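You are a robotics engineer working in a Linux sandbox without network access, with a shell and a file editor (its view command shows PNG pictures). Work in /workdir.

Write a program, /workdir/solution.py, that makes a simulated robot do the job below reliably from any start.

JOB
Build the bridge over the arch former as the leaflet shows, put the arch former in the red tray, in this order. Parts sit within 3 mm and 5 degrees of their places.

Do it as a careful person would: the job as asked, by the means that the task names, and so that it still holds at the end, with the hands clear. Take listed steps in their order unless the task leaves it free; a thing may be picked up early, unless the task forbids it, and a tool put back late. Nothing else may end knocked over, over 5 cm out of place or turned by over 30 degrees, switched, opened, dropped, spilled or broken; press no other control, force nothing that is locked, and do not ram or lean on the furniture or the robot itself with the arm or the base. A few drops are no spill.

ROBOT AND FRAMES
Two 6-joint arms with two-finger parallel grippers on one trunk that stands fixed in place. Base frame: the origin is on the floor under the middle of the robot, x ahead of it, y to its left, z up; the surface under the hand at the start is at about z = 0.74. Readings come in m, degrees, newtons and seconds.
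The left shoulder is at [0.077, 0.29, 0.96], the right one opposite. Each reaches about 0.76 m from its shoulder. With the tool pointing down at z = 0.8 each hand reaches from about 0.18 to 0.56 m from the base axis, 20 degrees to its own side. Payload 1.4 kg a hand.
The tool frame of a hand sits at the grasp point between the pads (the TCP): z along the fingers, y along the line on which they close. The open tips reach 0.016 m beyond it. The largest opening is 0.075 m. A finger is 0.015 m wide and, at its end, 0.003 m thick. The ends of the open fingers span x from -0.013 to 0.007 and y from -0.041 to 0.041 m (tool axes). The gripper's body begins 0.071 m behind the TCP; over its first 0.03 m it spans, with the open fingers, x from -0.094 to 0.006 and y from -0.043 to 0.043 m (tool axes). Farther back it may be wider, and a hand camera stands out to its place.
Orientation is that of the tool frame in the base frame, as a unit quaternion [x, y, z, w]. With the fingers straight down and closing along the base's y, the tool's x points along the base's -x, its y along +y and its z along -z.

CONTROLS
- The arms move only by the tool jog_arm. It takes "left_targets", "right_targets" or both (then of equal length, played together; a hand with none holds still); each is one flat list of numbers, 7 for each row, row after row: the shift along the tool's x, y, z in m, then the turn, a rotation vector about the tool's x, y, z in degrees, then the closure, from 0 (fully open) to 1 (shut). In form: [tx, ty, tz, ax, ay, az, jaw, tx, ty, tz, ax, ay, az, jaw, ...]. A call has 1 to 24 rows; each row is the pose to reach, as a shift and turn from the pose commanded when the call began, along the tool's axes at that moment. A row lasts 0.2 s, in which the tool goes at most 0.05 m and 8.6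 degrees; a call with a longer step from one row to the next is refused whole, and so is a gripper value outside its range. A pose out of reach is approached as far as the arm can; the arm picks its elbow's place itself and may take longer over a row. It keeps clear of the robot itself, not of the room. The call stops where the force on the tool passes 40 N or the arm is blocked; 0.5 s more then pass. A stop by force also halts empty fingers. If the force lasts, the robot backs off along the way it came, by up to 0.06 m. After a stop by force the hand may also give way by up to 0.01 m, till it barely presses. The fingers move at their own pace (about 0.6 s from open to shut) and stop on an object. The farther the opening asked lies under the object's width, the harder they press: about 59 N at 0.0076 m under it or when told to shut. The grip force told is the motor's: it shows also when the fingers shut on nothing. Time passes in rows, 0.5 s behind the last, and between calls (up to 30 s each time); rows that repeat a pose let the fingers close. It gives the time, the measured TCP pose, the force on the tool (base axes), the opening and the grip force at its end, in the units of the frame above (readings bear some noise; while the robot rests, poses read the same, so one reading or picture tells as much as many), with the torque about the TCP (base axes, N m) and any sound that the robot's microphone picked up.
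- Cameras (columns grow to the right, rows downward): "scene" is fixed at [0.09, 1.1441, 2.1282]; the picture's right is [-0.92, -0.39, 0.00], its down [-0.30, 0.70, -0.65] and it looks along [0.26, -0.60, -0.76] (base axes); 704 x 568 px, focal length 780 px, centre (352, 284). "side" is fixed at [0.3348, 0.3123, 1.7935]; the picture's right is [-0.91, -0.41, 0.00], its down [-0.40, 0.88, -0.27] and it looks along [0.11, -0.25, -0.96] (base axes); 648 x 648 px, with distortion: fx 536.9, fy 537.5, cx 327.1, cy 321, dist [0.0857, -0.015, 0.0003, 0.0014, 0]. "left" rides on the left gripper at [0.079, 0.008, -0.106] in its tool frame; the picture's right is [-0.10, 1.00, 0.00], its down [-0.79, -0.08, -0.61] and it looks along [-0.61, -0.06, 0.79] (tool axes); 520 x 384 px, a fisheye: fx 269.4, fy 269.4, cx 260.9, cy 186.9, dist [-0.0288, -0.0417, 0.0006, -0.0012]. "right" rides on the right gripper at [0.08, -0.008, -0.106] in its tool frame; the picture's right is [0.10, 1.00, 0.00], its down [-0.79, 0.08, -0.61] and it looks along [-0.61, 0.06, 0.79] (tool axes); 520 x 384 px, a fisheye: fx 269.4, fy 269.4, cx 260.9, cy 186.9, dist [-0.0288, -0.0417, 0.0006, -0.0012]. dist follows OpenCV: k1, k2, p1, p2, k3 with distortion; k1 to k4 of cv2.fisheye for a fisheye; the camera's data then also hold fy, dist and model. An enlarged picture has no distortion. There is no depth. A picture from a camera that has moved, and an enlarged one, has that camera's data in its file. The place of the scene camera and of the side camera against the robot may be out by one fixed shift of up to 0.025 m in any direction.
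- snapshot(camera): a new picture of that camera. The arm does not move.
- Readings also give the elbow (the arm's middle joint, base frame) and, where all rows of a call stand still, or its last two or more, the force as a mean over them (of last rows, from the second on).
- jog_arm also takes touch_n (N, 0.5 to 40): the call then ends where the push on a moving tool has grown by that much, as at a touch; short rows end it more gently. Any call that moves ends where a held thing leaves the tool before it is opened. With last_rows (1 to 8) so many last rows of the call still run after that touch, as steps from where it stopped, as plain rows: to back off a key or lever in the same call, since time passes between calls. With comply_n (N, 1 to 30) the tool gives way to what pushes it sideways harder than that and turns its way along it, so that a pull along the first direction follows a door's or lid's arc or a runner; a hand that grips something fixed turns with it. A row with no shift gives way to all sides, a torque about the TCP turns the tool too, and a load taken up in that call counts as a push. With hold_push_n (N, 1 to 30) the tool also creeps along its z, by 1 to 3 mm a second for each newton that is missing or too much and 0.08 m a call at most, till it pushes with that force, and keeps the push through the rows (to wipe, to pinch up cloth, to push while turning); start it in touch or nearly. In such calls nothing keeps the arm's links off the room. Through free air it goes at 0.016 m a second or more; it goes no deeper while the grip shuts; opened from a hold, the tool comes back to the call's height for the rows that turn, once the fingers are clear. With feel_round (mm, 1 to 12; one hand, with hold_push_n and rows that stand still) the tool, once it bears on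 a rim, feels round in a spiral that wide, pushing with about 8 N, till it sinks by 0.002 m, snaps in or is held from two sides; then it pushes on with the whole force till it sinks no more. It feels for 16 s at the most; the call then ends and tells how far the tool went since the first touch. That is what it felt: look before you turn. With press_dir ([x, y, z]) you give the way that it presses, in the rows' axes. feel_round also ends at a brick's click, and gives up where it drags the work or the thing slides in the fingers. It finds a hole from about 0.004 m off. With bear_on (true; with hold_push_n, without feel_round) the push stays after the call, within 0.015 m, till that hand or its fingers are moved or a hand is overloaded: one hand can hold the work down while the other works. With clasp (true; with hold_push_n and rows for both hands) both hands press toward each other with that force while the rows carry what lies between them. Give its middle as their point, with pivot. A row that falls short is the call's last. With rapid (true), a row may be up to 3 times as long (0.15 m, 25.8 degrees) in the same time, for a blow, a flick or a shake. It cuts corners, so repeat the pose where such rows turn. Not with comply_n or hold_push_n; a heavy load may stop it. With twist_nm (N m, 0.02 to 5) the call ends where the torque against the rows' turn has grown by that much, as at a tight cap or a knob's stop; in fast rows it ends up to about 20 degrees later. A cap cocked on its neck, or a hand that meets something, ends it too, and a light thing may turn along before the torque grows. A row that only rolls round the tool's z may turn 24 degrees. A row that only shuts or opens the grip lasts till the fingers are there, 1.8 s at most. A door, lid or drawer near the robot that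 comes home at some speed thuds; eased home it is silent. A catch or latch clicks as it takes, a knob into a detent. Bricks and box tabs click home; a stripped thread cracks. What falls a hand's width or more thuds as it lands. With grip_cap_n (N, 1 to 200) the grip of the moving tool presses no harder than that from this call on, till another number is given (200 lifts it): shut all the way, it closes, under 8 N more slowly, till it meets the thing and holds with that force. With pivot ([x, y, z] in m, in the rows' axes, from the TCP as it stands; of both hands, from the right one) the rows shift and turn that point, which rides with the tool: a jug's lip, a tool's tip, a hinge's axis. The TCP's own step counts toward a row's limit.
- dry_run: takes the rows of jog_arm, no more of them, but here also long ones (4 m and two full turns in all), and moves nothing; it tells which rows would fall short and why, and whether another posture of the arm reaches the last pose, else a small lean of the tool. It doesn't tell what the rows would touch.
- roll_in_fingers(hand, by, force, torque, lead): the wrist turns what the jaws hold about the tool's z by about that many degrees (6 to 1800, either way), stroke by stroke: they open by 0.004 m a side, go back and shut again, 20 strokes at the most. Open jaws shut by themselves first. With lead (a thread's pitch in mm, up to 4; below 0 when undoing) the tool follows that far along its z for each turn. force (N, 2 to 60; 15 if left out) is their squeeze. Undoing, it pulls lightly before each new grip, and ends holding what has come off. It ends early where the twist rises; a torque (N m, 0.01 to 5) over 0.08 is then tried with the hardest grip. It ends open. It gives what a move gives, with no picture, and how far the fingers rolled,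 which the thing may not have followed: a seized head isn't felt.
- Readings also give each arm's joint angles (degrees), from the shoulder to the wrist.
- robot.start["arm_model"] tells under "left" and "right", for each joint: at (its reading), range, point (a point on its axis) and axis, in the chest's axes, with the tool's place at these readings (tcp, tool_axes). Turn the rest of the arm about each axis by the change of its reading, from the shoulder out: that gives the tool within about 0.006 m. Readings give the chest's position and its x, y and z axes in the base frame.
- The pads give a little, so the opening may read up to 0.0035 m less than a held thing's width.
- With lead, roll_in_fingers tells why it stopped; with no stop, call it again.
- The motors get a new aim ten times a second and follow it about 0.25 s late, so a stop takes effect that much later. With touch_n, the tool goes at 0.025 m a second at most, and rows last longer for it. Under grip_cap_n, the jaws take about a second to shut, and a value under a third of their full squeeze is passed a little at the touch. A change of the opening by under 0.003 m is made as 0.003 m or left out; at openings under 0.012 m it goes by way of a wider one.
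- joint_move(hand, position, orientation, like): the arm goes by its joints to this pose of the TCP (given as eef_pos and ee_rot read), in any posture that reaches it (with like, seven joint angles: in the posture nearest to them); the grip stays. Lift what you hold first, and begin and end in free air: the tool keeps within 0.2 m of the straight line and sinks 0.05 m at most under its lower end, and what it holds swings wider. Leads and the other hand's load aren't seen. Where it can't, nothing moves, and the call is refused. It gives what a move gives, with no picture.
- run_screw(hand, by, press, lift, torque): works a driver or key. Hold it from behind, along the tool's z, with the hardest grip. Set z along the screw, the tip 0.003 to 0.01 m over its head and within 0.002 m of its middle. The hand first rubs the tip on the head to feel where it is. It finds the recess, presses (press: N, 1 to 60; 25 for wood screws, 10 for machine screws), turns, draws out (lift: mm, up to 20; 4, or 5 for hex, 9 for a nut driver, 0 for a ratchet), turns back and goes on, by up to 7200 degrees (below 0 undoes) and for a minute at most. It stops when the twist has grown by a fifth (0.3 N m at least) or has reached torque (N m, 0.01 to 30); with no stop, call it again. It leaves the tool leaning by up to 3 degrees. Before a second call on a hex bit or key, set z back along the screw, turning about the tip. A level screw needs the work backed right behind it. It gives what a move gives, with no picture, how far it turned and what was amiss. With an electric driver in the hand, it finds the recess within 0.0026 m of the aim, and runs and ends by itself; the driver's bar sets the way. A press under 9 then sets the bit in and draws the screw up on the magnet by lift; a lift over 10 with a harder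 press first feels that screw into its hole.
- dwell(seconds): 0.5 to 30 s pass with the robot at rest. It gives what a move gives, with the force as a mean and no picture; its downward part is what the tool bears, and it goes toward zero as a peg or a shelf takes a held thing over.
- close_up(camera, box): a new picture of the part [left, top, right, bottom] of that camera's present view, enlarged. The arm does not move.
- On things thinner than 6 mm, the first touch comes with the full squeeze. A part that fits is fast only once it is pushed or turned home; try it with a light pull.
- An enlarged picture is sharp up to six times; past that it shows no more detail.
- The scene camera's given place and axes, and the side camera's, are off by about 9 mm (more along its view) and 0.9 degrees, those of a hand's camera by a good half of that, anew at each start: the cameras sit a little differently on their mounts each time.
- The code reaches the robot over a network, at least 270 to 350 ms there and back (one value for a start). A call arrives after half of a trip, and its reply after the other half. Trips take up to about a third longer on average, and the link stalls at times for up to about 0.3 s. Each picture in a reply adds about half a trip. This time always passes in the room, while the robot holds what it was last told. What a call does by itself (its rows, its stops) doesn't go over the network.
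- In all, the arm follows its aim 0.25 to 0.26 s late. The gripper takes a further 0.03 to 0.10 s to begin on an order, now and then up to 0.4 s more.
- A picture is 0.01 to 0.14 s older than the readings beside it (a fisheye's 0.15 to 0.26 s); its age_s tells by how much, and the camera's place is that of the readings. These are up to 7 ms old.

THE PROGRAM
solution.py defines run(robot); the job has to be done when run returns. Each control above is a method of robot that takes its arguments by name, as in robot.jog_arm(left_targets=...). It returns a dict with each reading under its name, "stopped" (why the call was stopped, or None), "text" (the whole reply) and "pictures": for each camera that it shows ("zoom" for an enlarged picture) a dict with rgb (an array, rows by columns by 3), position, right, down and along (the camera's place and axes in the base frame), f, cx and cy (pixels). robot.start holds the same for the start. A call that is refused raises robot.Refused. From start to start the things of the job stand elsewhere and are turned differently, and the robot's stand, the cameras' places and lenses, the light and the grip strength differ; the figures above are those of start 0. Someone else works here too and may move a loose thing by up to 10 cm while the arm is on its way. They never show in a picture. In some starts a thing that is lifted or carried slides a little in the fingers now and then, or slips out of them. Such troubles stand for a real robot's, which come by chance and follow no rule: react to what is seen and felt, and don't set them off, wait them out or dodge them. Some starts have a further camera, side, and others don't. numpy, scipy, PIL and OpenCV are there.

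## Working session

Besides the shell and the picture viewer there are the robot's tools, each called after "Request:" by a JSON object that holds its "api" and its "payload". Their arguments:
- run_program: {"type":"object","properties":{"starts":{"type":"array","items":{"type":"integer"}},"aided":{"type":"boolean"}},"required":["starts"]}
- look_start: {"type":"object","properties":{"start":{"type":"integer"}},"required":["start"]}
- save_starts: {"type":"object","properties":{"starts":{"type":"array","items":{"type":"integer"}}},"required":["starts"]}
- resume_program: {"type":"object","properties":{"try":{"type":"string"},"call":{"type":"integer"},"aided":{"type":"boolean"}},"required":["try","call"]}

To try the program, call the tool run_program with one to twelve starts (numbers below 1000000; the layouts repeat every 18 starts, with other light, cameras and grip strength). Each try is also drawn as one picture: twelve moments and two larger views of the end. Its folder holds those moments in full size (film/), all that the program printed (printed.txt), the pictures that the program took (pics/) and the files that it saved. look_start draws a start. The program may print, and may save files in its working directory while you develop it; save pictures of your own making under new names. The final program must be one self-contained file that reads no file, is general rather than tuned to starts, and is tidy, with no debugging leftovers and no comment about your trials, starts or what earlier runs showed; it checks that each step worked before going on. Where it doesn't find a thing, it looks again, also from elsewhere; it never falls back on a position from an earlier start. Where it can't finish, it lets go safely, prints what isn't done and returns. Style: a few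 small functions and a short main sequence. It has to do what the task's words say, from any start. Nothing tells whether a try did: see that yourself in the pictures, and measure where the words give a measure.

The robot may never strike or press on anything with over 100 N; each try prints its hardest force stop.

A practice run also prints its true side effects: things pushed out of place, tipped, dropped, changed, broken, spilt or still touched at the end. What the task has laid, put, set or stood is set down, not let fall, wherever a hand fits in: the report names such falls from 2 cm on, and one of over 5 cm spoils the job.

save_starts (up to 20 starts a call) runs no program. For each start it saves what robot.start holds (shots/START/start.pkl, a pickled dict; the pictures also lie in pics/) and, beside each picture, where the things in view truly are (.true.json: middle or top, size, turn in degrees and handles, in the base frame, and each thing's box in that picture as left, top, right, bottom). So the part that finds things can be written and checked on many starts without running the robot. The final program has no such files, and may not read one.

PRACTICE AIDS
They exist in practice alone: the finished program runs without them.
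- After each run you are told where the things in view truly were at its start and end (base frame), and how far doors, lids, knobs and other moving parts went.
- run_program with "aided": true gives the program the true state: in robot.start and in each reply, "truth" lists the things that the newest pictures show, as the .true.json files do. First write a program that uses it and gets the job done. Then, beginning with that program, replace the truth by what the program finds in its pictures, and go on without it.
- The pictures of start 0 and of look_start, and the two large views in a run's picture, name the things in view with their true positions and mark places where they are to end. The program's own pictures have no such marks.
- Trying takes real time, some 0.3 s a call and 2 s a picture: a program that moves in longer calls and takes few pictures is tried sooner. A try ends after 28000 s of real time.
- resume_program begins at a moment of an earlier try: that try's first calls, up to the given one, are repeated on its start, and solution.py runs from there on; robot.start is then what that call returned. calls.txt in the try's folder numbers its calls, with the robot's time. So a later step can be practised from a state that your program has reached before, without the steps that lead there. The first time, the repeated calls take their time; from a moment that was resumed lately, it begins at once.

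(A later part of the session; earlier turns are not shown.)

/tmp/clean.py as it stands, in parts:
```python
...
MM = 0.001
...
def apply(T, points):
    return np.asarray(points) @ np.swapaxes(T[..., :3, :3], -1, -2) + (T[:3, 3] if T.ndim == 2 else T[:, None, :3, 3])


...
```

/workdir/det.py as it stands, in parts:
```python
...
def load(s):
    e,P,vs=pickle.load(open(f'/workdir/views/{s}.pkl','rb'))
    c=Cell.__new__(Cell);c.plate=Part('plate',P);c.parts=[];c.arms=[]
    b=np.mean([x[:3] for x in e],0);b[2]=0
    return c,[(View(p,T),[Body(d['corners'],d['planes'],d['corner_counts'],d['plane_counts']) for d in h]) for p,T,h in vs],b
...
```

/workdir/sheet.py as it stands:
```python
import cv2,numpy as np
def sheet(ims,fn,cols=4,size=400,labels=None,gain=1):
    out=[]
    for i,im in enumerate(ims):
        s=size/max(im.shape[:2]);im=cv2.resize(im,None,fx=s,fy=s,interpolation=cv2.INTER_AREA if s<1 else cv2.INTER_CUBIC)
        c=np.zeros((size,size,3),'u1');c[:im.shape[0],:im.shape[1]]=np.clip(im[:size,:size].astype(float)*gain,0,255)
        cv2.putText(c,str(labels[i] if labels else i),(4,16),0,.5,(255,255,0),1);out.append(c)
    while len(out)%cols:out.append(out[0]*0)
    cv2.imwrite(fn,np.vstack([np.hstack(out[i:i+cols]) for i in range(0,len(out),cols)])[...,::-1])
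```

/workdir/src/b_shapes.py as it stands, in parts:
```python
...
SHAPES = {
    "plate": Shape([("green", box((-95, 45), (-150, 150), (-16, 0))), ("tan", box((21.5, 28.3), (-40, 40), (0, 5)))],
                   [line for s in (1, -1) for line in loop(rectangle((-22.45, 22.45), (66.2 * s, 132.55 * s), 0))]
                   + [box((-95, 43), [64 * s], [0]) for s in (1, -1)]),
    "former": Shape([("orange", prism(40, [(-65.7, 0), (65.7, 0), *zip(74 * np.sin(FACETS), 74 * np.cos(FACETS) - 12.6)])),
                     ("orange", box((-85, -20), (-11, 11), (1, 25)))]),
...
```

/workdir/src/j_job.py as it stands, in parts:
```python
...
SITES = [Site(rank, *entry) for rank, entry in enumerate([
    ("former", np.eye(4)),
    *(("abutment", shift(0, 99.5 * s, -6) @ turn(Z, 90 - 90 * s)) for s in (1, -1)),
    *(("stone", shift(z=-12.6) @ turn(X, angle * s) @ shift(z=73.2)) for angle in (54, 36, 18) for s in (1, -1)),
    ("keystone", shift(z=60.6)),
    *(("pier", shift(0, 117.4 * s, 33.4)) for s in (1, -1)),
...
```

View /tmp/s.png

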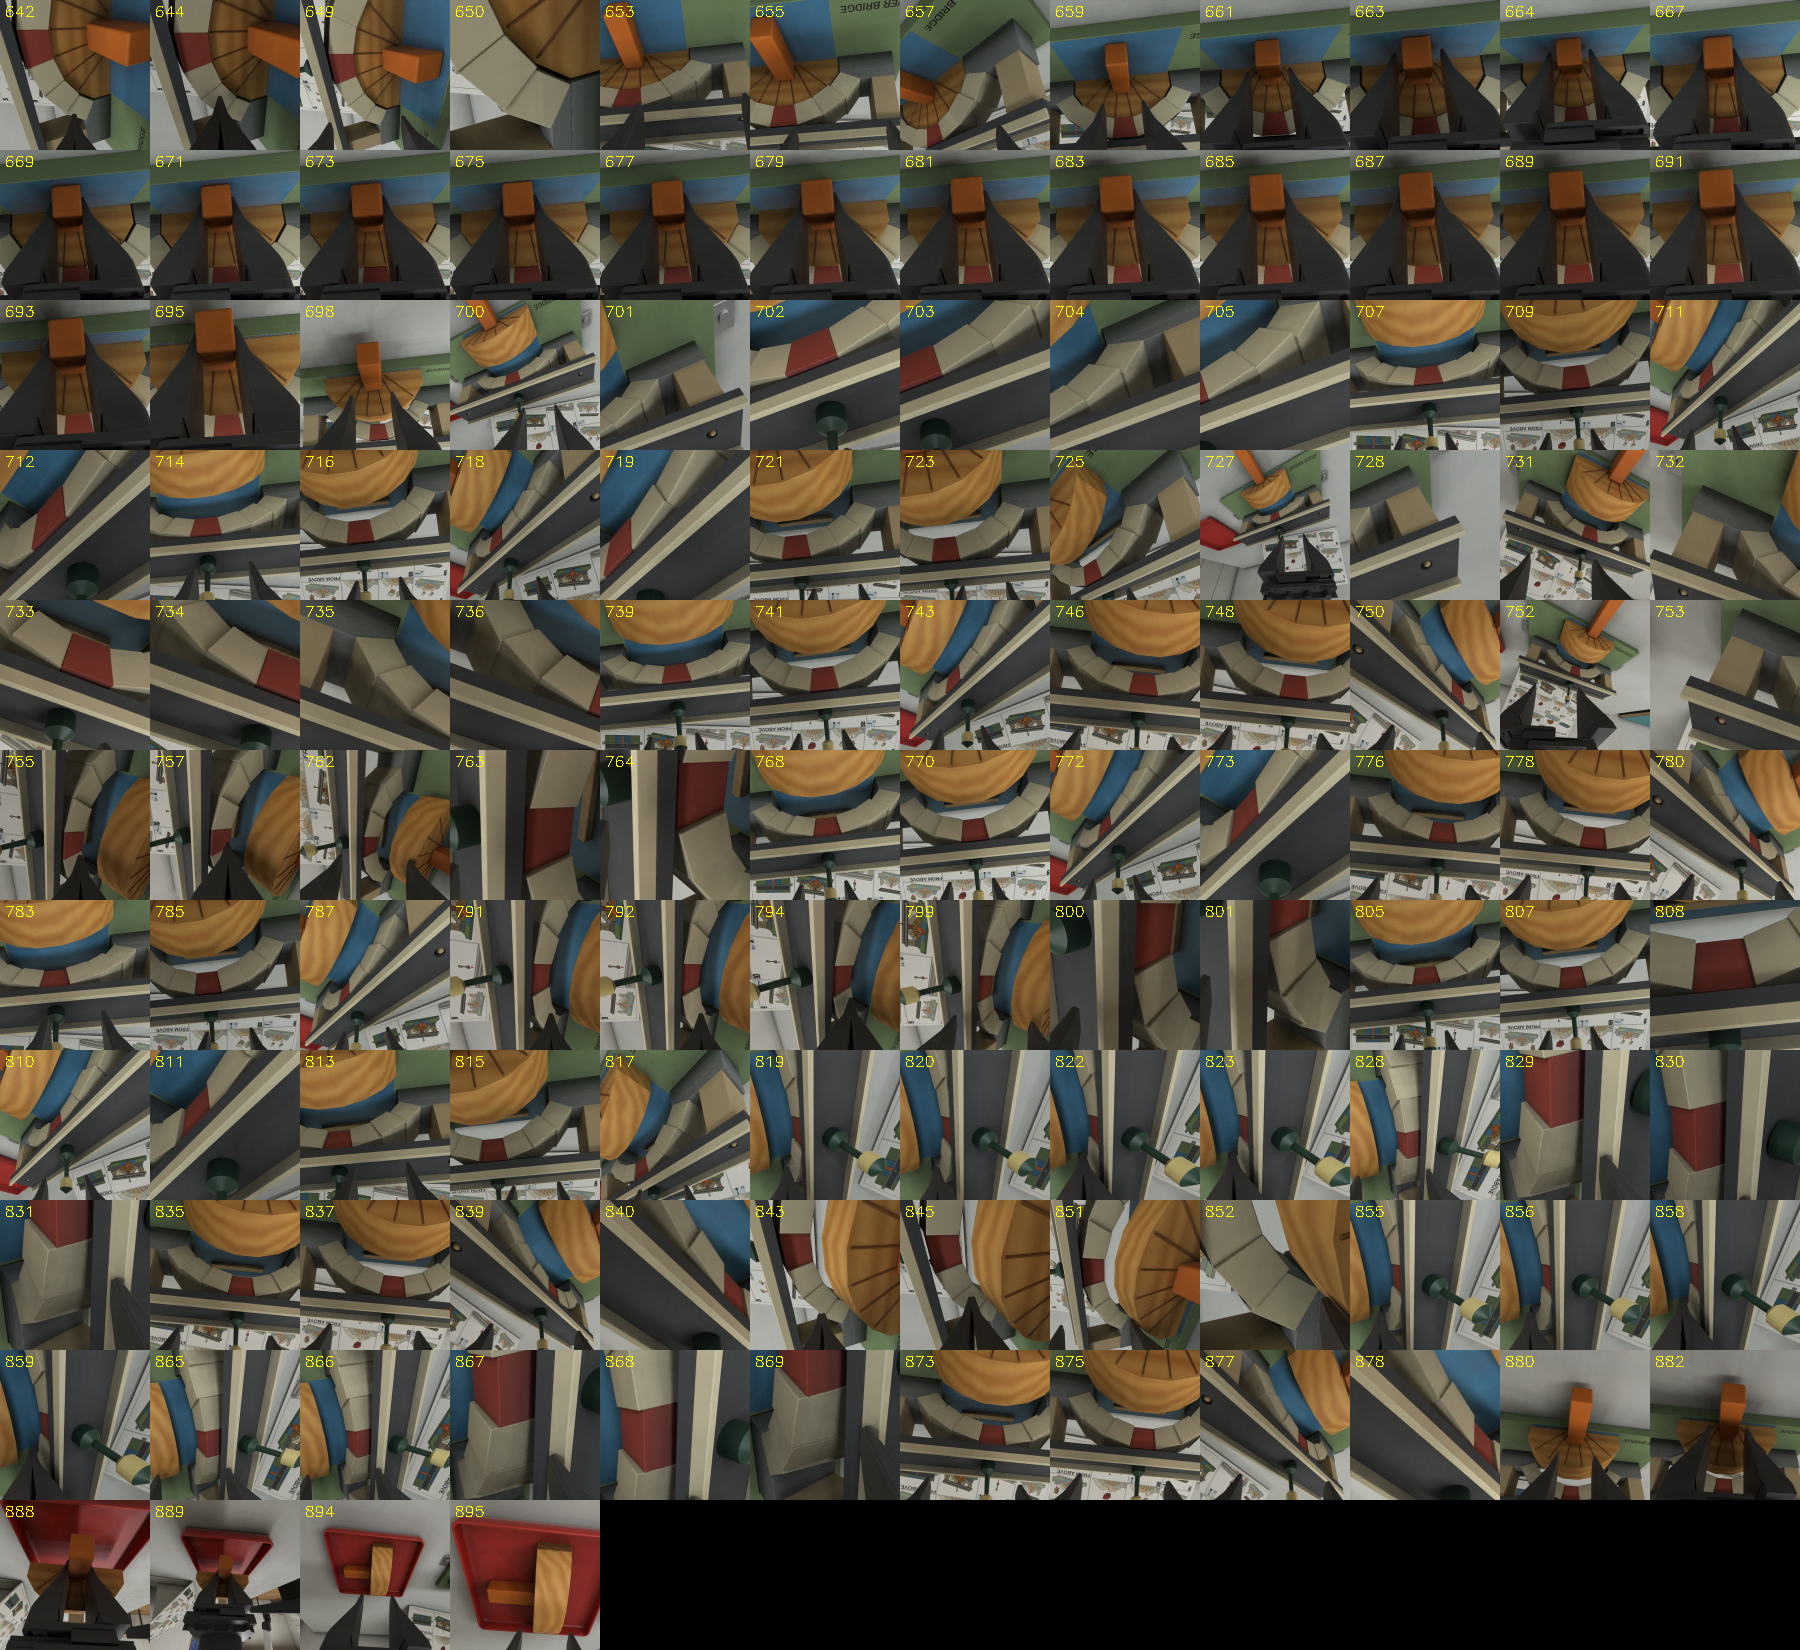

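```bash
cd /workdir && cat > endm.py <<'EOF'
# worst distance of the end truth (mm, as reported) from the nominal places
import numpy as np
from exp import *
NOM={}
for s in SITES[1:]:NOM.setdefault(s.kind,[]).append(apply(s.T,SHAPES[s.kind].middle)/MM+[0,0,756])
NOM['abutment']=[np.array([0,100*s,774.]) for s in(1,-1)];NOM['pier']=[np.array([0,117.4*s,822.]) for s in(1,-1)];NOM['deck']=[np.array([0,0,854.])];NOM['lamp']=[np.array([0,0,884.])]
def worst(o,rows):
    K=['abutment']*2+['stone']*6+['keystone']+['pier']*2+['deck','lamp'];out=[]
    for k,p in zip(K,rows):
        d=min((np.array(p)-[*o,0]-n for n in NOM[k]),key=np.linalg.norm);out.append((round(float(np.linalg.norm(d)),1),k,d.round(1).tolist()))
    return sorted(out)[::-1][:2]
EOF
cat > /tmp/m.py <<'EOF'
from endm import *
print([n.round(1).tolist() for n in NOM['stone']+NOM['keystone']])
R={252:((580,50),"580,150,774 580,-50,774 580,-20,795 580,122,795 580,24,825 581,102,814 580,77,825 581,0,813 581,51,829 580,-67,822 580,168,822 581,51,854 580,50,884"),
253:((530,50),"530,150,774 530,-50,774 529,-22,795 529,-1,813 529,122,796 528,102,813 530,77,824 528,23,825 532,50,828 530,167,822 530,-67,822 530,50,854 530,50,884"),
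254:((530,-200),"530,-300,774 530,-100,774 529,-226,825 531,-129,795 530,-250,813 530,-149,814 529,-173,826 529,-270,794 530,-199,831 530,-82,822 529,-317,822 529,-199,854 528,-199,884"),
255:((530,50),"530,150,774 530,-50,774 530,-20,795 530,-1,813 530,121,795 529,24,825 530,101,814 529,77,825 529,50,829 530,167,822 530,-68,822 531,50,854 531,50,884"),
256:((530,50),"530,-50,774 530,150,774 531,101,814 531,-20,795 530,121,795 530,77,825 529,24,825 531,-1,813 530,50,830 530,-68,822 530,167,822 529,49,854 530,49,884"),
257:((630,0),"630,-100,774 630,100,774 630,-27,825 629,-51,813 630,27,825 630,71,795 630,-71,795 631,51,814 630,0,830 629,117,822 630,-117,822 630,-1,854 631,-1,884"),
258:((630,50),"630,150,774 630,-50,774 631,121,795 630,-20,795 629,0,813 630,24,825 630,101,814 630,77,825 630,50,830 630,167,822 629,-68,822 631,50,854 631,50,884"),
259:((630,50),"630,-50,774 630,150,774 629,-20,795 631,121,795 630,77,825 629,-1,813 630,101,813 631,23,825 630,50,830 630,168,822 629,-67,822 630,50,854 630,50,884"),
260:((580,-50),"580,-150,774 580,50,774 580,21,795 581,-101,814 579,-121,795 580,-77,825 581,1,814 580,-23,825 580,-50,830 580,67,822 580,-168,822 579,-50,854 579,-50,884"),
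261:((480,0),"480,-100,774 480,100,774 479,-27,825 480,26,825 479,51,813 480,-71,795 481,-51,813 479,70,795 480,0,830 479,-117,822 480,117,822 480,-1,854 480,0,884")}
for s,(o,t) in R.items():print(s,worst(o,[eval(x) for x in t.split()]))
EOF
PYTHONPATH=. python3 /tmp/m.py; cat stats5.py; ls runs | cut -c1-3 | sort | uniq -c | tail -12 | tr '\n' ' '
```

```text
import re,glob,sys,numpy as np
def arr(l):return np.array(re.findall(r'-?\d+\.?\d*(?:e-?\d+)?',l[l.index('[',2):l.index(']',l.index('[',2))]),float)
for d in sorted(sum((glob.glob(f'/workdir/runs/{r}*') for r in sys.argv[1:]),[])):
    L=open(d+'/log.txt').read().split('\n');T={};first={};S={};M={};push=[];pend=None
    for l in L:
        if 'TRUTH' in l:
            t={int(a):int(float(b)) for a,b in re.findall(r' [ks](\d+)\((-?\d+),',l)};T.update(t)
        m=re.search(r'(SITS|FUSED) (ston|keys)(\d+) \[',l)
        if m:
            M[int(m[3])]=arr(l)[0]
            if int(m[3]) not in first:first[int(m[3])]=None
        if 'TRUTH' in l:
            for r in first:
                if first[r] is None and r in t:first[r]=t[r]
            if pend and pend[2]:push.append(f'{pend[0]}{pend[1]}>{T[pend[0]]}');pend=None
        m=re.search(r'PUSH \D+(\d+) \[.*\] \[\s*(\S+)',l)
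        if m:pend=[int(m[1]),{'1':'F','-1':'B'}.get(m[2].rstrip('.'),'D')+str(T.get(int(m[1]))),False]
        if pend and 'SITS' in l:pend[2]=True
        m=re.search(r'STEP (\d)',l)
        if m:S[int(m[1])]=dict(T),dict(M)
    f=lambda D,fmt='{:2d}':' '.join(fmt.format(D[r]) if D.get(r) is not None else ' ?' for r in range(3,10))
    if 5 in S:print(d[14:],'| placed',f(first),'| arch',f(S[2][0]),'| seen',f(S[2][1],'{:4.1f}'),'| deck',f(S[3][0]),'| end',f(T),'|',*push)
      1 029       1 030       1 031      10 032      10 033      10 034       6 035       1 036      10 037       1 038      10 039       1 rep Traceback (most recent call last):
  File "/tmp/m.py", line 1, in <module>
    from endm import *
  File "/workdir/endm.py", line 3, in <module>
    from exp import *
  File "/workdir/exp.py", line 2, in <module>
    for _f in sorted(_g.glob('/workdir/src/[a-z]_*.py')): exec(compile(open(_f).read(),_f,'exec'))
                                                          ~~~~^^^^^^^^^^^^^^^^^^^^^^^^^^^^^^^^^^^^
  File "/workdir/src/a_geom.py", line 6, in <module>
    import cv2
ModuleNotFoundError: No module named 'cv2'
```

```bash
cd /workdir && for d in runs/03[0-8]_*; do [ -f $d/log.txt ] && awk -v d=$d '/STEP 4/{s=1} /STEP 5/{s=0} s&&/PUSH/{print d": "substr($0,1,120)}' $d/log.txt; done | head -50; sed -n 1,200p exp.py | grep -n 'def truth' -A22
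```

```text
runs/030_start109: [526] PUSH keys9 [-3.67  0.    0.    0.    0.    0.  ] [1. 0. 0.] left 50 -90 2.0
runs/030_start109: [551] PUSH ston8 [-2.11  0.    0.    0.    0.    0.  ] [1. 0. 0.] right 40 90 2.5
runs/030_start109: [571] PUSH ston8 [-1.71  0.    0.    0.    0.    0.  ] [1. 0. 0.] right 40 90 2.5
runs/030_start109: [590] PUSH ston8 [-1.55  0.    0.    0.    0.    0.  ] [1. 0. 0.] right 40 90 2.5
runs/031_start109: [559] PUSH keys9 [-3.26  0.    0.    0.    0.    0.  ] [1. 0. 0.] left 40 -90 2.5
runs/035_start223: [728] PUSH keys9 [-4.13  0.    0.    0.    0.    0.  ] [1. 0. 0.] left 50 0 -90 2.0
runs/035_start223: [759] PUSH ston8 [-1.81  0.    0.    0.    0.    0.  ] [1. 0. 0.] left 50 0 90 2.0
65:def truth(cell,things=None):
66-    things=things or spy.truth
67-    if not things:return
68-    P=shift(PL[START%18][0]-5,PL[START%18][1],756);o=[]
69-    for t in things:
70-        if 'centre' not in t or KIND.get(t['name'],'tray')=='tray':continue
71-        k=KIND[t['name']];d,s=min(((np.array(t['centre'])*1000-apply(P@s.T,np.array(BBOX[k])*MM)*1000,s) for s in SITES if s.kind==k),key=lambda e:np.linalg.norm(e[0]))
72-        if np.linalg.norm(d)<30:o.append((s.rank,f"{k[0]}{s.rank}({d[0]:.0f},{d[1]:.1f},{d[2]:.1f} y{t['yaw']:.0f} t{t['tilt']:.0f})"))
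73-    trace('TRUTH',*[x for _,x in sorted(o)])
74-def describe(m):
75-    T=m.goal@m.grasp
76-    return f"{m.arm.name} {m.part.kind} w{m.width:.0f} twist {m.twist} from {m.part.T[:2,3]*1000} to {m.goal[:3,3]*1000} last={m.last} tilt {np.degrees(np.arcsin(abs(m.goal[2,0]))):.0f} lean {'u' if T[2,0]>0 else 'd'}{np.degrees(np.arccos(-T[2,2])):.0f}"
77-def seeded(robot):
78-    global spy
79-    spy=Spy(robot);cell=Cell(spy)
80-    P=shift(*PL[START%18],756)@shift(-5)
81-    for a in cell.arms:park(cell,a)
82-    for a in cell.arms:
83-        for w in(75,45):
84-            a.grip(w);sh=finger_outline(a.width)
85-            v=a.look(apply(a.tool,box((-40,6),(-45,45),(-25,16))*MM));v.T=a.mount
86-            f=Fit(sh,np.eye(4),v,(np.sqrt(a.covariance[15,15])+.3,.5));a.learn_mount(f);trace('finger',round(f.score,2),a.errors[15:])
87-        a.grip(75)
```

```bash
cd /workdir && PYTHONPATH=.:$PYTHONPATH python3 /tmp/m.py; for r in 030_start109 031_start109 035_start223; do echo == $r; awk '/STEP 3/{s=1} /STEP 5/{s=0} s&&/PUSH|TRUTH|STEP/' runs/$r/log.txt | sed -E 's/ [afpdl][0-9]+\([^)]*\)//g; s/ y-?[0-9]+ t/ t/g' | cut -c1-190 | awk '/PUSH|STEP/{if(l)print l; print; l=""; next} {l=$0} END{print l}'; done
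```

```text
[[0.0, -69.7, 794.0], [0.0, 69.7, 794.0], [0.0, -50.6, 813.1], [0.0, 50.6, 813.1], [0.0, -26.6, 825.3], [0.0, 26.6, 825.3], [0.0, 0.0, 829.5]]
252 [(2.5, 'stone', [0.0, 2.3, 1.0]), (2.0, 'stone', [1.0, 1.4, 0.9])]
253 [(3.2, 'stone', [-1.0, 2.3, 2.0]), (2.7, 'stone', [-1.0, -2.3, 1.0])]
254 [(2.2, 'lamp', [-2.0, 1.0, 0.0]), (1.9, 'stone', [1.0, 1.3, 1.0])]
255 [(1.7, 'stone', [0.0, 1.3, 1.0]), (1.2, 'stone', [-1.0, 0.6, -0.3])]
256 [(1.7, 'stone', [0.0, 1.3, 1.0]), (1.4, 'stone', [1.0, 0.4, 0.9])]
257 [(1.7, 'stone', [0.0, 1.3, 1.0]), (1.7, 'stone', [0.0, -1.3, 1.0])]
258 [(1.9, 'stone', [1.0, 1.3, 1.0]), (1.2, 'stone', [-1.0, 0.6, -0.1])]
259 [(1.9, 'stone', [1.0, 1.3, 1.0]), (1.4, 'stone', [-1.0, -0.3, 1.0])]
260 [(1.9, 'stone', [-1.0, -1.3, 1.0]), (1.7, 'stone', [0.0, 1.3, 1.0])]
261 [(1.7, 'stone', [0.0, -1.3, 1.0]), (1.4, 'stone', [-1.0, 0.3, 1.0])]
== 030_start109
[466] STEP 3
[496] TRUTH s3(-1,-0.1,0.8 t54) s4(0,1.1,0.8 t54) s5(-1,-0.2,0.7 t36) s6(-1,0.2,-0.3 t36) s7(-1,-0.3,-0.6 t18) s8(-3,0.3,-0.6 t18) k9(-4,0.0,0.2 t0)
[500] STEP 4
[526] TRUTH s3(-1,-0.1,0.8 t54) s4(0,1.1,0.8 t54) s5(-1,-0.2,0.7 t36) s6(-1,0.2,-0.3 t36) s7(-1,-0.3,-0.6 t18) s8(-3,0.3,-0.6 t18) k9(-4,0.0,0.2 t0)
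[526] PUSH keys9 [-3.67  0.    0.    0.    0.    0.  ] [1. 0. 0.] left 50 -90 2.0
[551] TRUTH s3(-1,-1.1,0.8 t54) s4(0,1.1,0.8 t54) s5(0,-0.2,0.7 t36) s6(-1,0.2,-0.3 t36) s7(0,-0.3,-0.6 t18) s8(-2,0.3,-0.6 t18) k9(-1,0.0,-0.8 t2)
[551] PUSH ston8 [-2.11  0.    0.    0.    0.    0.  ] [1. 0. 0.] right 40 90 2.5
[571] TRUTH s3(-1,-1.1,0.8 t54) s4(0,2.1,0.8 t54) s5(0,-0.2,0.7 t36) s6(-1,0.2,-0.3 t36) s7(0,-0.3,-0.6 t18) s8(-1,0.3,-0.6 t18) k9(-1,0.0,-0.8 t2)
[571] PUSH ston8 [-1.71  0.    0.    0.    0.    0.  ] [1. 0. 0.] right 40 90 2.5
[590] TRUTH s3(-1,-1.1,0.8 t54) s4(0,2.1,0.8 t54) s5(0,-0.2,0.7 t36) s6(0,0.2,-0.3 t36) s7(0,-0.3,-0.6 t18) s8(-1,0.3,-0.6 t18) k9(0,0.0,-1.8 t2)
[590] PUSH ston8 [-1.55  0.    0.    0.    0.    0.  ] [1. 0. 0.] right 40 90 2.5
[615] TRUTH s3(-1,-1.1,0.8 t54) s4(0,2.1,0.8 t54) s5(0,-0.2,0.7 t36) s6(0,0.2,-0.3 t36) s7(0,-0.3,-0.6 t18) s8(-1,0.3,-0.6 t18) k9(0,0.0,-1.8 t2)
== 031_start109
[466] STEP 3
[509] TRUTH s3(-1,-0.1,0.8 t54) s4(0,1.1,0.8 t54) s5(0,-0.2,-0.3 t36) s6(-1,0.2,-0.3 t36) s7(0,0.7,-0.6 t18) s8(-2,0.3,-0.6 t18) k9(-3,0.0,0.2 t1)
[512] STEP 4
[559] TRUTH s3(-1,-0.1,0.8 t54) s4(0,1.1,0.8 t54) s5(0,-0.2,-0.3 t36) s6(-1,0.2,-0.3 t36) s7(0,0.7,-0.6 t18) s8(-2,0.3,-0.6 t18) k9(-3,0.0,0.2 t1)
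[559] PUSH keys9 [-3.26  0.    0.    0.    0.    0.  ] [1. 0. 0.] left 40 -90 2.5
[581] TRUTH s3(-1,-0.1,0.8 t54) s4(0,2.1,0.8 t54) s5(0,-0.2,-0.3 t36) s6(-1,0.2,-0.3 t36) s7(0,-0.3,-0.6 t18) s8(-1,0.3,-0.6 t18) k9(-2,0.0,-0.8 t1)
== 035_start223
[640] STEP 3
[677] TRUTH s3(-1,-1.1,0.8 t54) s4(-1,1.1,0.8 t54) s5(-2,-0.2,-0.3 t36) s6(-1,0.2,-0.3 t36) s7(-2,-0.3,-0.6 t18) s8(-4,-0.7,-0.6 t18) k9(-4,0.0,0.2 t0)
[680] STEP 4
[728] TRUTH s3(-1,-1.1,0.8 t54) s4(-1,1.1,0.8 t54) s5(-2,-0.2,-0.3 t36) s6(-1,0.2,-0.3 t36) s7(-2,-0.3,-0.6 t18) s8(-4,-0.7,-0.6 t18) k9(-4,0.0,0.2 t0)
[728] PUSH keys9 [-4.13  0.    0.    0.    0.    0.  ] [1. 0. 0.] left 50 0 -90 2.0
[759] TRUTH s3(-1,-2.1,0.8 t54) s4(-1,1.1,0.8 t54) s5(-1,-0.2,-0.3 t36) s6(-1,0.2,-0.3 t36) s7(-1,-0.3,-0.6 t18) s8(-2,0.3,-0.6 t18) k9(1,0.0,-0.8 t2)
[759] PUSH ston8 [-1.81  0.    0.    0.    0.    0.  ] [1. 0. 0.] left 50 0 90 2.0
[771] TRUTH s3(-1,-2.1,0.8 t54) s4(-1,1.1,0.8 t54) s5(-1,-0.2,-0.3 t36) s6(0,0.2,-0.3 t36) s7(0,-0.3,-0.6 t18) s8(-1,0.3,-0.6 t18) k9(2,0.0,-0.8 t3)
```

```bash
cd /workdir && ls shots/0 shots/0/pics; python3 - <<'EOF'
import json,glob
f=sorted(glob.glob('/workdir/shots/0/pics/*scene*.true.json'))[0]
d=json.load(open(f))
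L=d if isinstance(d,list) else d.get('things',d)
seen=set()
for t in L:
    if t['name'] in seen:continue
    seen.add(t['name']);print(t)
EOF
```

```text
shots/0:
pics
start.pkl

shots/0/pics:
000_left.json
000_left.png
000_left.true.json
000_right.json
000_right.png
000_right.true.json
000_scene.json
000_scene.png
000_scene.true.json
000_side.json
000_side.png
000_side.true.json
{'name': 'abutment block', 'centre': [0.388, -0.18, 0.764], 'size': [0.065, 0.044, 0.048], 'yaw': 25.0, 'tilt': 0, 'foot_top_z': [0.74, 0.788], 'box': [471, 220, 482, 227]}
{'name': 'arch stone', 'centre': [0.386, 0.244, 0.753], 'size': [0.031, 0.044, 0.026], 'yaw': -57.0, 'tilt': 0, 'foot_top_z': [0.74, 0.766], 'box': [394, 356, 417, 377]}
{'name': 'keystone', 'centre': [0.531, 0.32, 0.753], 'size': [0.031, 0.044, 0.026], 'yaw': -64.0, 'tilt': 0, 'foot_top_z': [0.74, 0.766], 'box': [316, 362, 338, 380]}
{'name': 'bridge pier', 'centre': [0.597, -0.127, 0.772], 'size': [0.026, 0.044, 0.064], 'yaw': 142.0, 'tilt': 0, 'foot_top_z': [0.74, 0.804], 'box': [370, 205, 391, 232]}
{'name': 'road deck', 'centre': [0.377, 0.026, 0.749], 'size': [0.28, 0.05, 0.019], 'yaw': 96.0, 'tilt': 0, 'foot_top_z': [0.74, 0.759], 'box': [417, 252, 458, 350]}
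{'name': 'model lamp post', 'centre': [0.518, -0.144, 0.77], 'size': [0.018, 0.018, 0.061], 'yaw': -129.0, 'tilt': 0, 'foot_top_z': [0.74, 0.801], 'box': [409, 214, 417, 235]}
{'name': 'arch former', 'centre': [0.525, 0.012, 0.786], 'size': [0.131, 0.105, 0.061], 'yaw': 170.0, 'tilt': 0, 'foot_top_z': [0.756, 0.817], 'handles': [[0.529, 0.039, 0.771]], 'box': [365, 235, 422, 287]}
{'name': 'red tray', 'top': [0.59, -0.285, 0.744], 'size': [0.182, 0.152], 'yaw': -90.0}
```

```bash
cd /workdir && cat > stats6.py <<'EOF'
import re,glob,sys,numpy as np
np.set_printoptions(precision=1,suppress=True,linewidth=150)
A={}
for d in sorted(sum((glob.glob(f'/workdir/runs/{r}*') for r in sys.argv[1:]),[])):
    try:L=open(d+'/log.txt').read().split('\n')
    except OSError:continue
    T={};first={};S={};M=set()
    for l in L:
        m=re.search(r'(SITS|FUSED) (ston|keys)(\d+) \[',l)
        if m:M.add(int(m[3]))
        if 'TRUTH' in l:
            t={int(a):np.array([float(b),float(c)*(1 if int(a)%2 else -1),float(e)]) for a,b,c,e in re.findall(r' [ks](\d+)\((-?\d+),(-?[\d.]+),(-?[\d.]+)',l)};T.update(t)
            for r in M:
                if r in t and r not in first:first[r]=t[r]
        m=re.search(r'STEP (\d)',l)
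        if m:S[int(m[1])]=dict(T)
    if 5 in S and 2 in S:
        for n,D in(('placed',first),('arch',S[2]),('deck',S[3]),('drawn',S[4]),('end',T)):
            for r in range(3,10):
                if r in D and abs(D[r]).max()<6:A.setdefault((n,(r-3)//2),[]).append(D[r]*[1,-1,1])
for lv in range(4):
    for n in('placed','arch','deck','drawn','end'):
        a=np.array(A[n,lv]);print(lv,n,len(a),'mean',a.mean(0),'sd',a.std(0),'max|d|',np.linalg.norm(a,axis=1).max().round(1),'n>2.5',(np.linalg.norm(a,axis=1)>2.5).sum())
EOF
python3 stats6.py 033 035 037 038; grep -m3 TRUTH runs/037_start239/log.txt | cut -c1-200; grep TRUTH runs/037_start239/log.txt | tail -1
```

```text
0 placed 50 mean [-0.  -0.7  0.2] sd [1.2 0.6 0.5] max|d| 5.1 n>2.5 2
0 arch 50 mean [-0.1  0.2  0.4] sd [0.7 0.6 0.5] max|d| 2.4 n>2.5 0
0 deck 50 mean [0.  0.3 0.5] sd [0.7 0.6 0.4] max|d| 2.4 n>2.5 0
0 drawn 50 mean [-0.1  0.7  0.7] sd [0.8 0.7 0.4] max|d| 3.0 n>2.5 2
0 end 50 mean [-0.1  0.7  0.7] sd [0.8 0.7 0.4] max|d| 3.0 n>2.5 2
1 placed 50 mean [ 0.7 -0.7  0.1] sd [1.3 0.5 0.5] max|d| 5.1 n>2.5 3
1 arch 50 mean [ 0.4 -0.   0.2] sd [1.  0.5 0.5] max|d| 3.0 n>2.5 1
1 deck 50 mean [0.4 0.1 0.2] sd [1.  0.5 0.5] max|d| 3.0 n>2.5 1
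1 drawn 50 mean [0.2 0.2 0.1] sd [1.1 0.5 0.5] max|d| 3.0 n>2.5 1
1 end 50 mean [0.2 0.2 0.1] sd [1.1 0.5 0.5] max|d| 3.0 n>2.5 1
2 placed 49 mean [ 1.  -0.7  0.2] sd [1.1 0.6 0.4] max|d| 5.1 n>2.5 7
2 arch 50 mean [ 0.7 -0.2 -0.1] sd [1.  0.5 0.5] max|d| 3.1 n>2.5 3
2 deck 50 mean [ 0.8 -0.1 -0.3] sd [1.1 0.5 0.4] max|d| 4.1 n>2.5 3
2 drawn 50 mean [ 0.2 -0.1 -0.4] sd [1.3 0.6 0.4] max|d| 4.1 n>2.5 3
2 end 50 mean [ 0.3 -0.  -0.4] sd [1.1 0.6 0.4] max|d| 3.1 n>2.5 2
3 placed 25 mean [ 1.4 -0.   1.8] sd [1.4 0.3 0.8] max|d| 5.5 n>2.5 8
3 arch 25 mean [ 0.8 -0.   1.3] sd [0.9 0.3 0.8] max|d| 3.2 n>2.5 2
3 deck 25 mean [ 0.9 -0.   0.9] sd [0.8 0.3 0.5] max|d| 2.5 n>2.5 1
3 drawn 25 mean [ 0.2 -0.1  0.1] sd [1.2 0.4 0.5] max|d| 4.0 n>2.5 1
3 end 25 mean [ 0.5 -0.1  0.1] sd [0.9 0.4 0.5] max|d| 2.4 n>2.5 0
[99] TRUTH f0(-5,-2.0,-0.3 y-90 t0)
[142] TRUTH f0(-5,-2.0,-0.3 y-90 t0) a1(0,-0.5,0.2 y90 t0)
[168] TRUTH f0(-5,0.0,-0.3 y-90 t0) a1(0,-0.5,0.2 y90 t0) a2(0,0.5,0.2 y-90 t0)
[659] TRUTH a1(0,0.5,0.2 y90 t0) a2(0,-0.5,0.2 y-90 t0) s3(0,-2.1,0.8 y-90 t54) s4(0,0.1,-0.2 y90 t54) s5(0,-1.2,0.7 y90 t36) s6(2,-0.8,-0.3 y-90 t36) s7(2,-1.3,-0.6 y90 t18) s8(2,-0.7,-0.6 y90 t18) k9(2,-1.0,-0.8 y90 t1) p10(0,-0.4,0.4 y-90 t0) p11(0,0.4,0.4 y-90 t0) d12(0,-1.0,-0.1 y-90 t0) l13(1,-1.0,0.0 y13 t0)
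```

```bash
cd /workdir && cat > wides.py <<'EOF'
# python3 wides.py RUN: calls at which a clean run took rounds of wide pictures
import sys,glob,os,json
for d in sorted(glob.glob(f'/workdir/runs/{sys.argv[1]}*')):
    calls=[(int(l.split()[0]),float(l.split()[1])) for l in open(d+'/calls.txt') if 'close_up' in l]
    Z=sorted(glob.glob(d+'/pics/*zoom.json'),key=lambda f:int(os.path.basename(f).split('_')[0]))
    F=[json.load(open(z))['f'] for z in Z];lo=min(F);W=[c for (c,t),f in zip(calls,F) if f<lo*1.02];R=[]
    for c in W:
        if R and c-R[-1][-1]<6:R[-1].append(c)
        else:R.append([c])
    print(d[14:],[(r[0],len(r)) for r in R if len(r)>=6])
EOF
python3 wides.py 039
```

```text
039_start252 [(47, 8), (142, 8)]
039_start253 [(45, 8), (117, 8), (565, 8)]
039_start254 [(46, 9)]
039_start255 [(45, 8)]
039_start256 [(46, 8), (123, 8)]
039_start257 [(48, 8)]
039_start258 [(46, 8), (352, 8)]
039_start259 [(47, 8), (74, 8), (353, 8)]
039_start260 [(48, 8), (140, 8), (484, 8)]
039_start261 [(46, 8), (104, 8)]
```

```bash
cd /workdir && cat > /tmp/p.py <<'EOF'
import sys,glob,os,cv2
from sheet import sheet
ims=[];lab=[]
for s,c in((252,142),(253,117),(256,123),(258,352),(259,74),(259,353),(260,140),(260,484),(261,104)):
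    d=f'/workdir/runs/039_start{s}'
    calls=[int(l.split()[0]) for l in open(d+'/calls.txt') if 'close_up' in l]
    Z=sorted(glob.glob(d+'/pics/*zoom.png'),key=lambda f:int(os.path.basename(f).split('_')[0]))
    sel=[(k,f) for k,f in zip(calls,Z) if k<c]
    n={352:26,353:26,484:30}.get(c,12)
    sel=sel[-n:][:12]
    ims+=[cv2.imread(f)[...,::-1] for k,f in sel];lab+=[f'{s}:{k}' for k,f in sel]
sheet(ims,'/tmp/s.png',cols=12,size=150,labels=lab)
EOF
PYTHONPATH=.:$PYTHONPATH python3 /tmp/p.py
```

```text
(no output)
```

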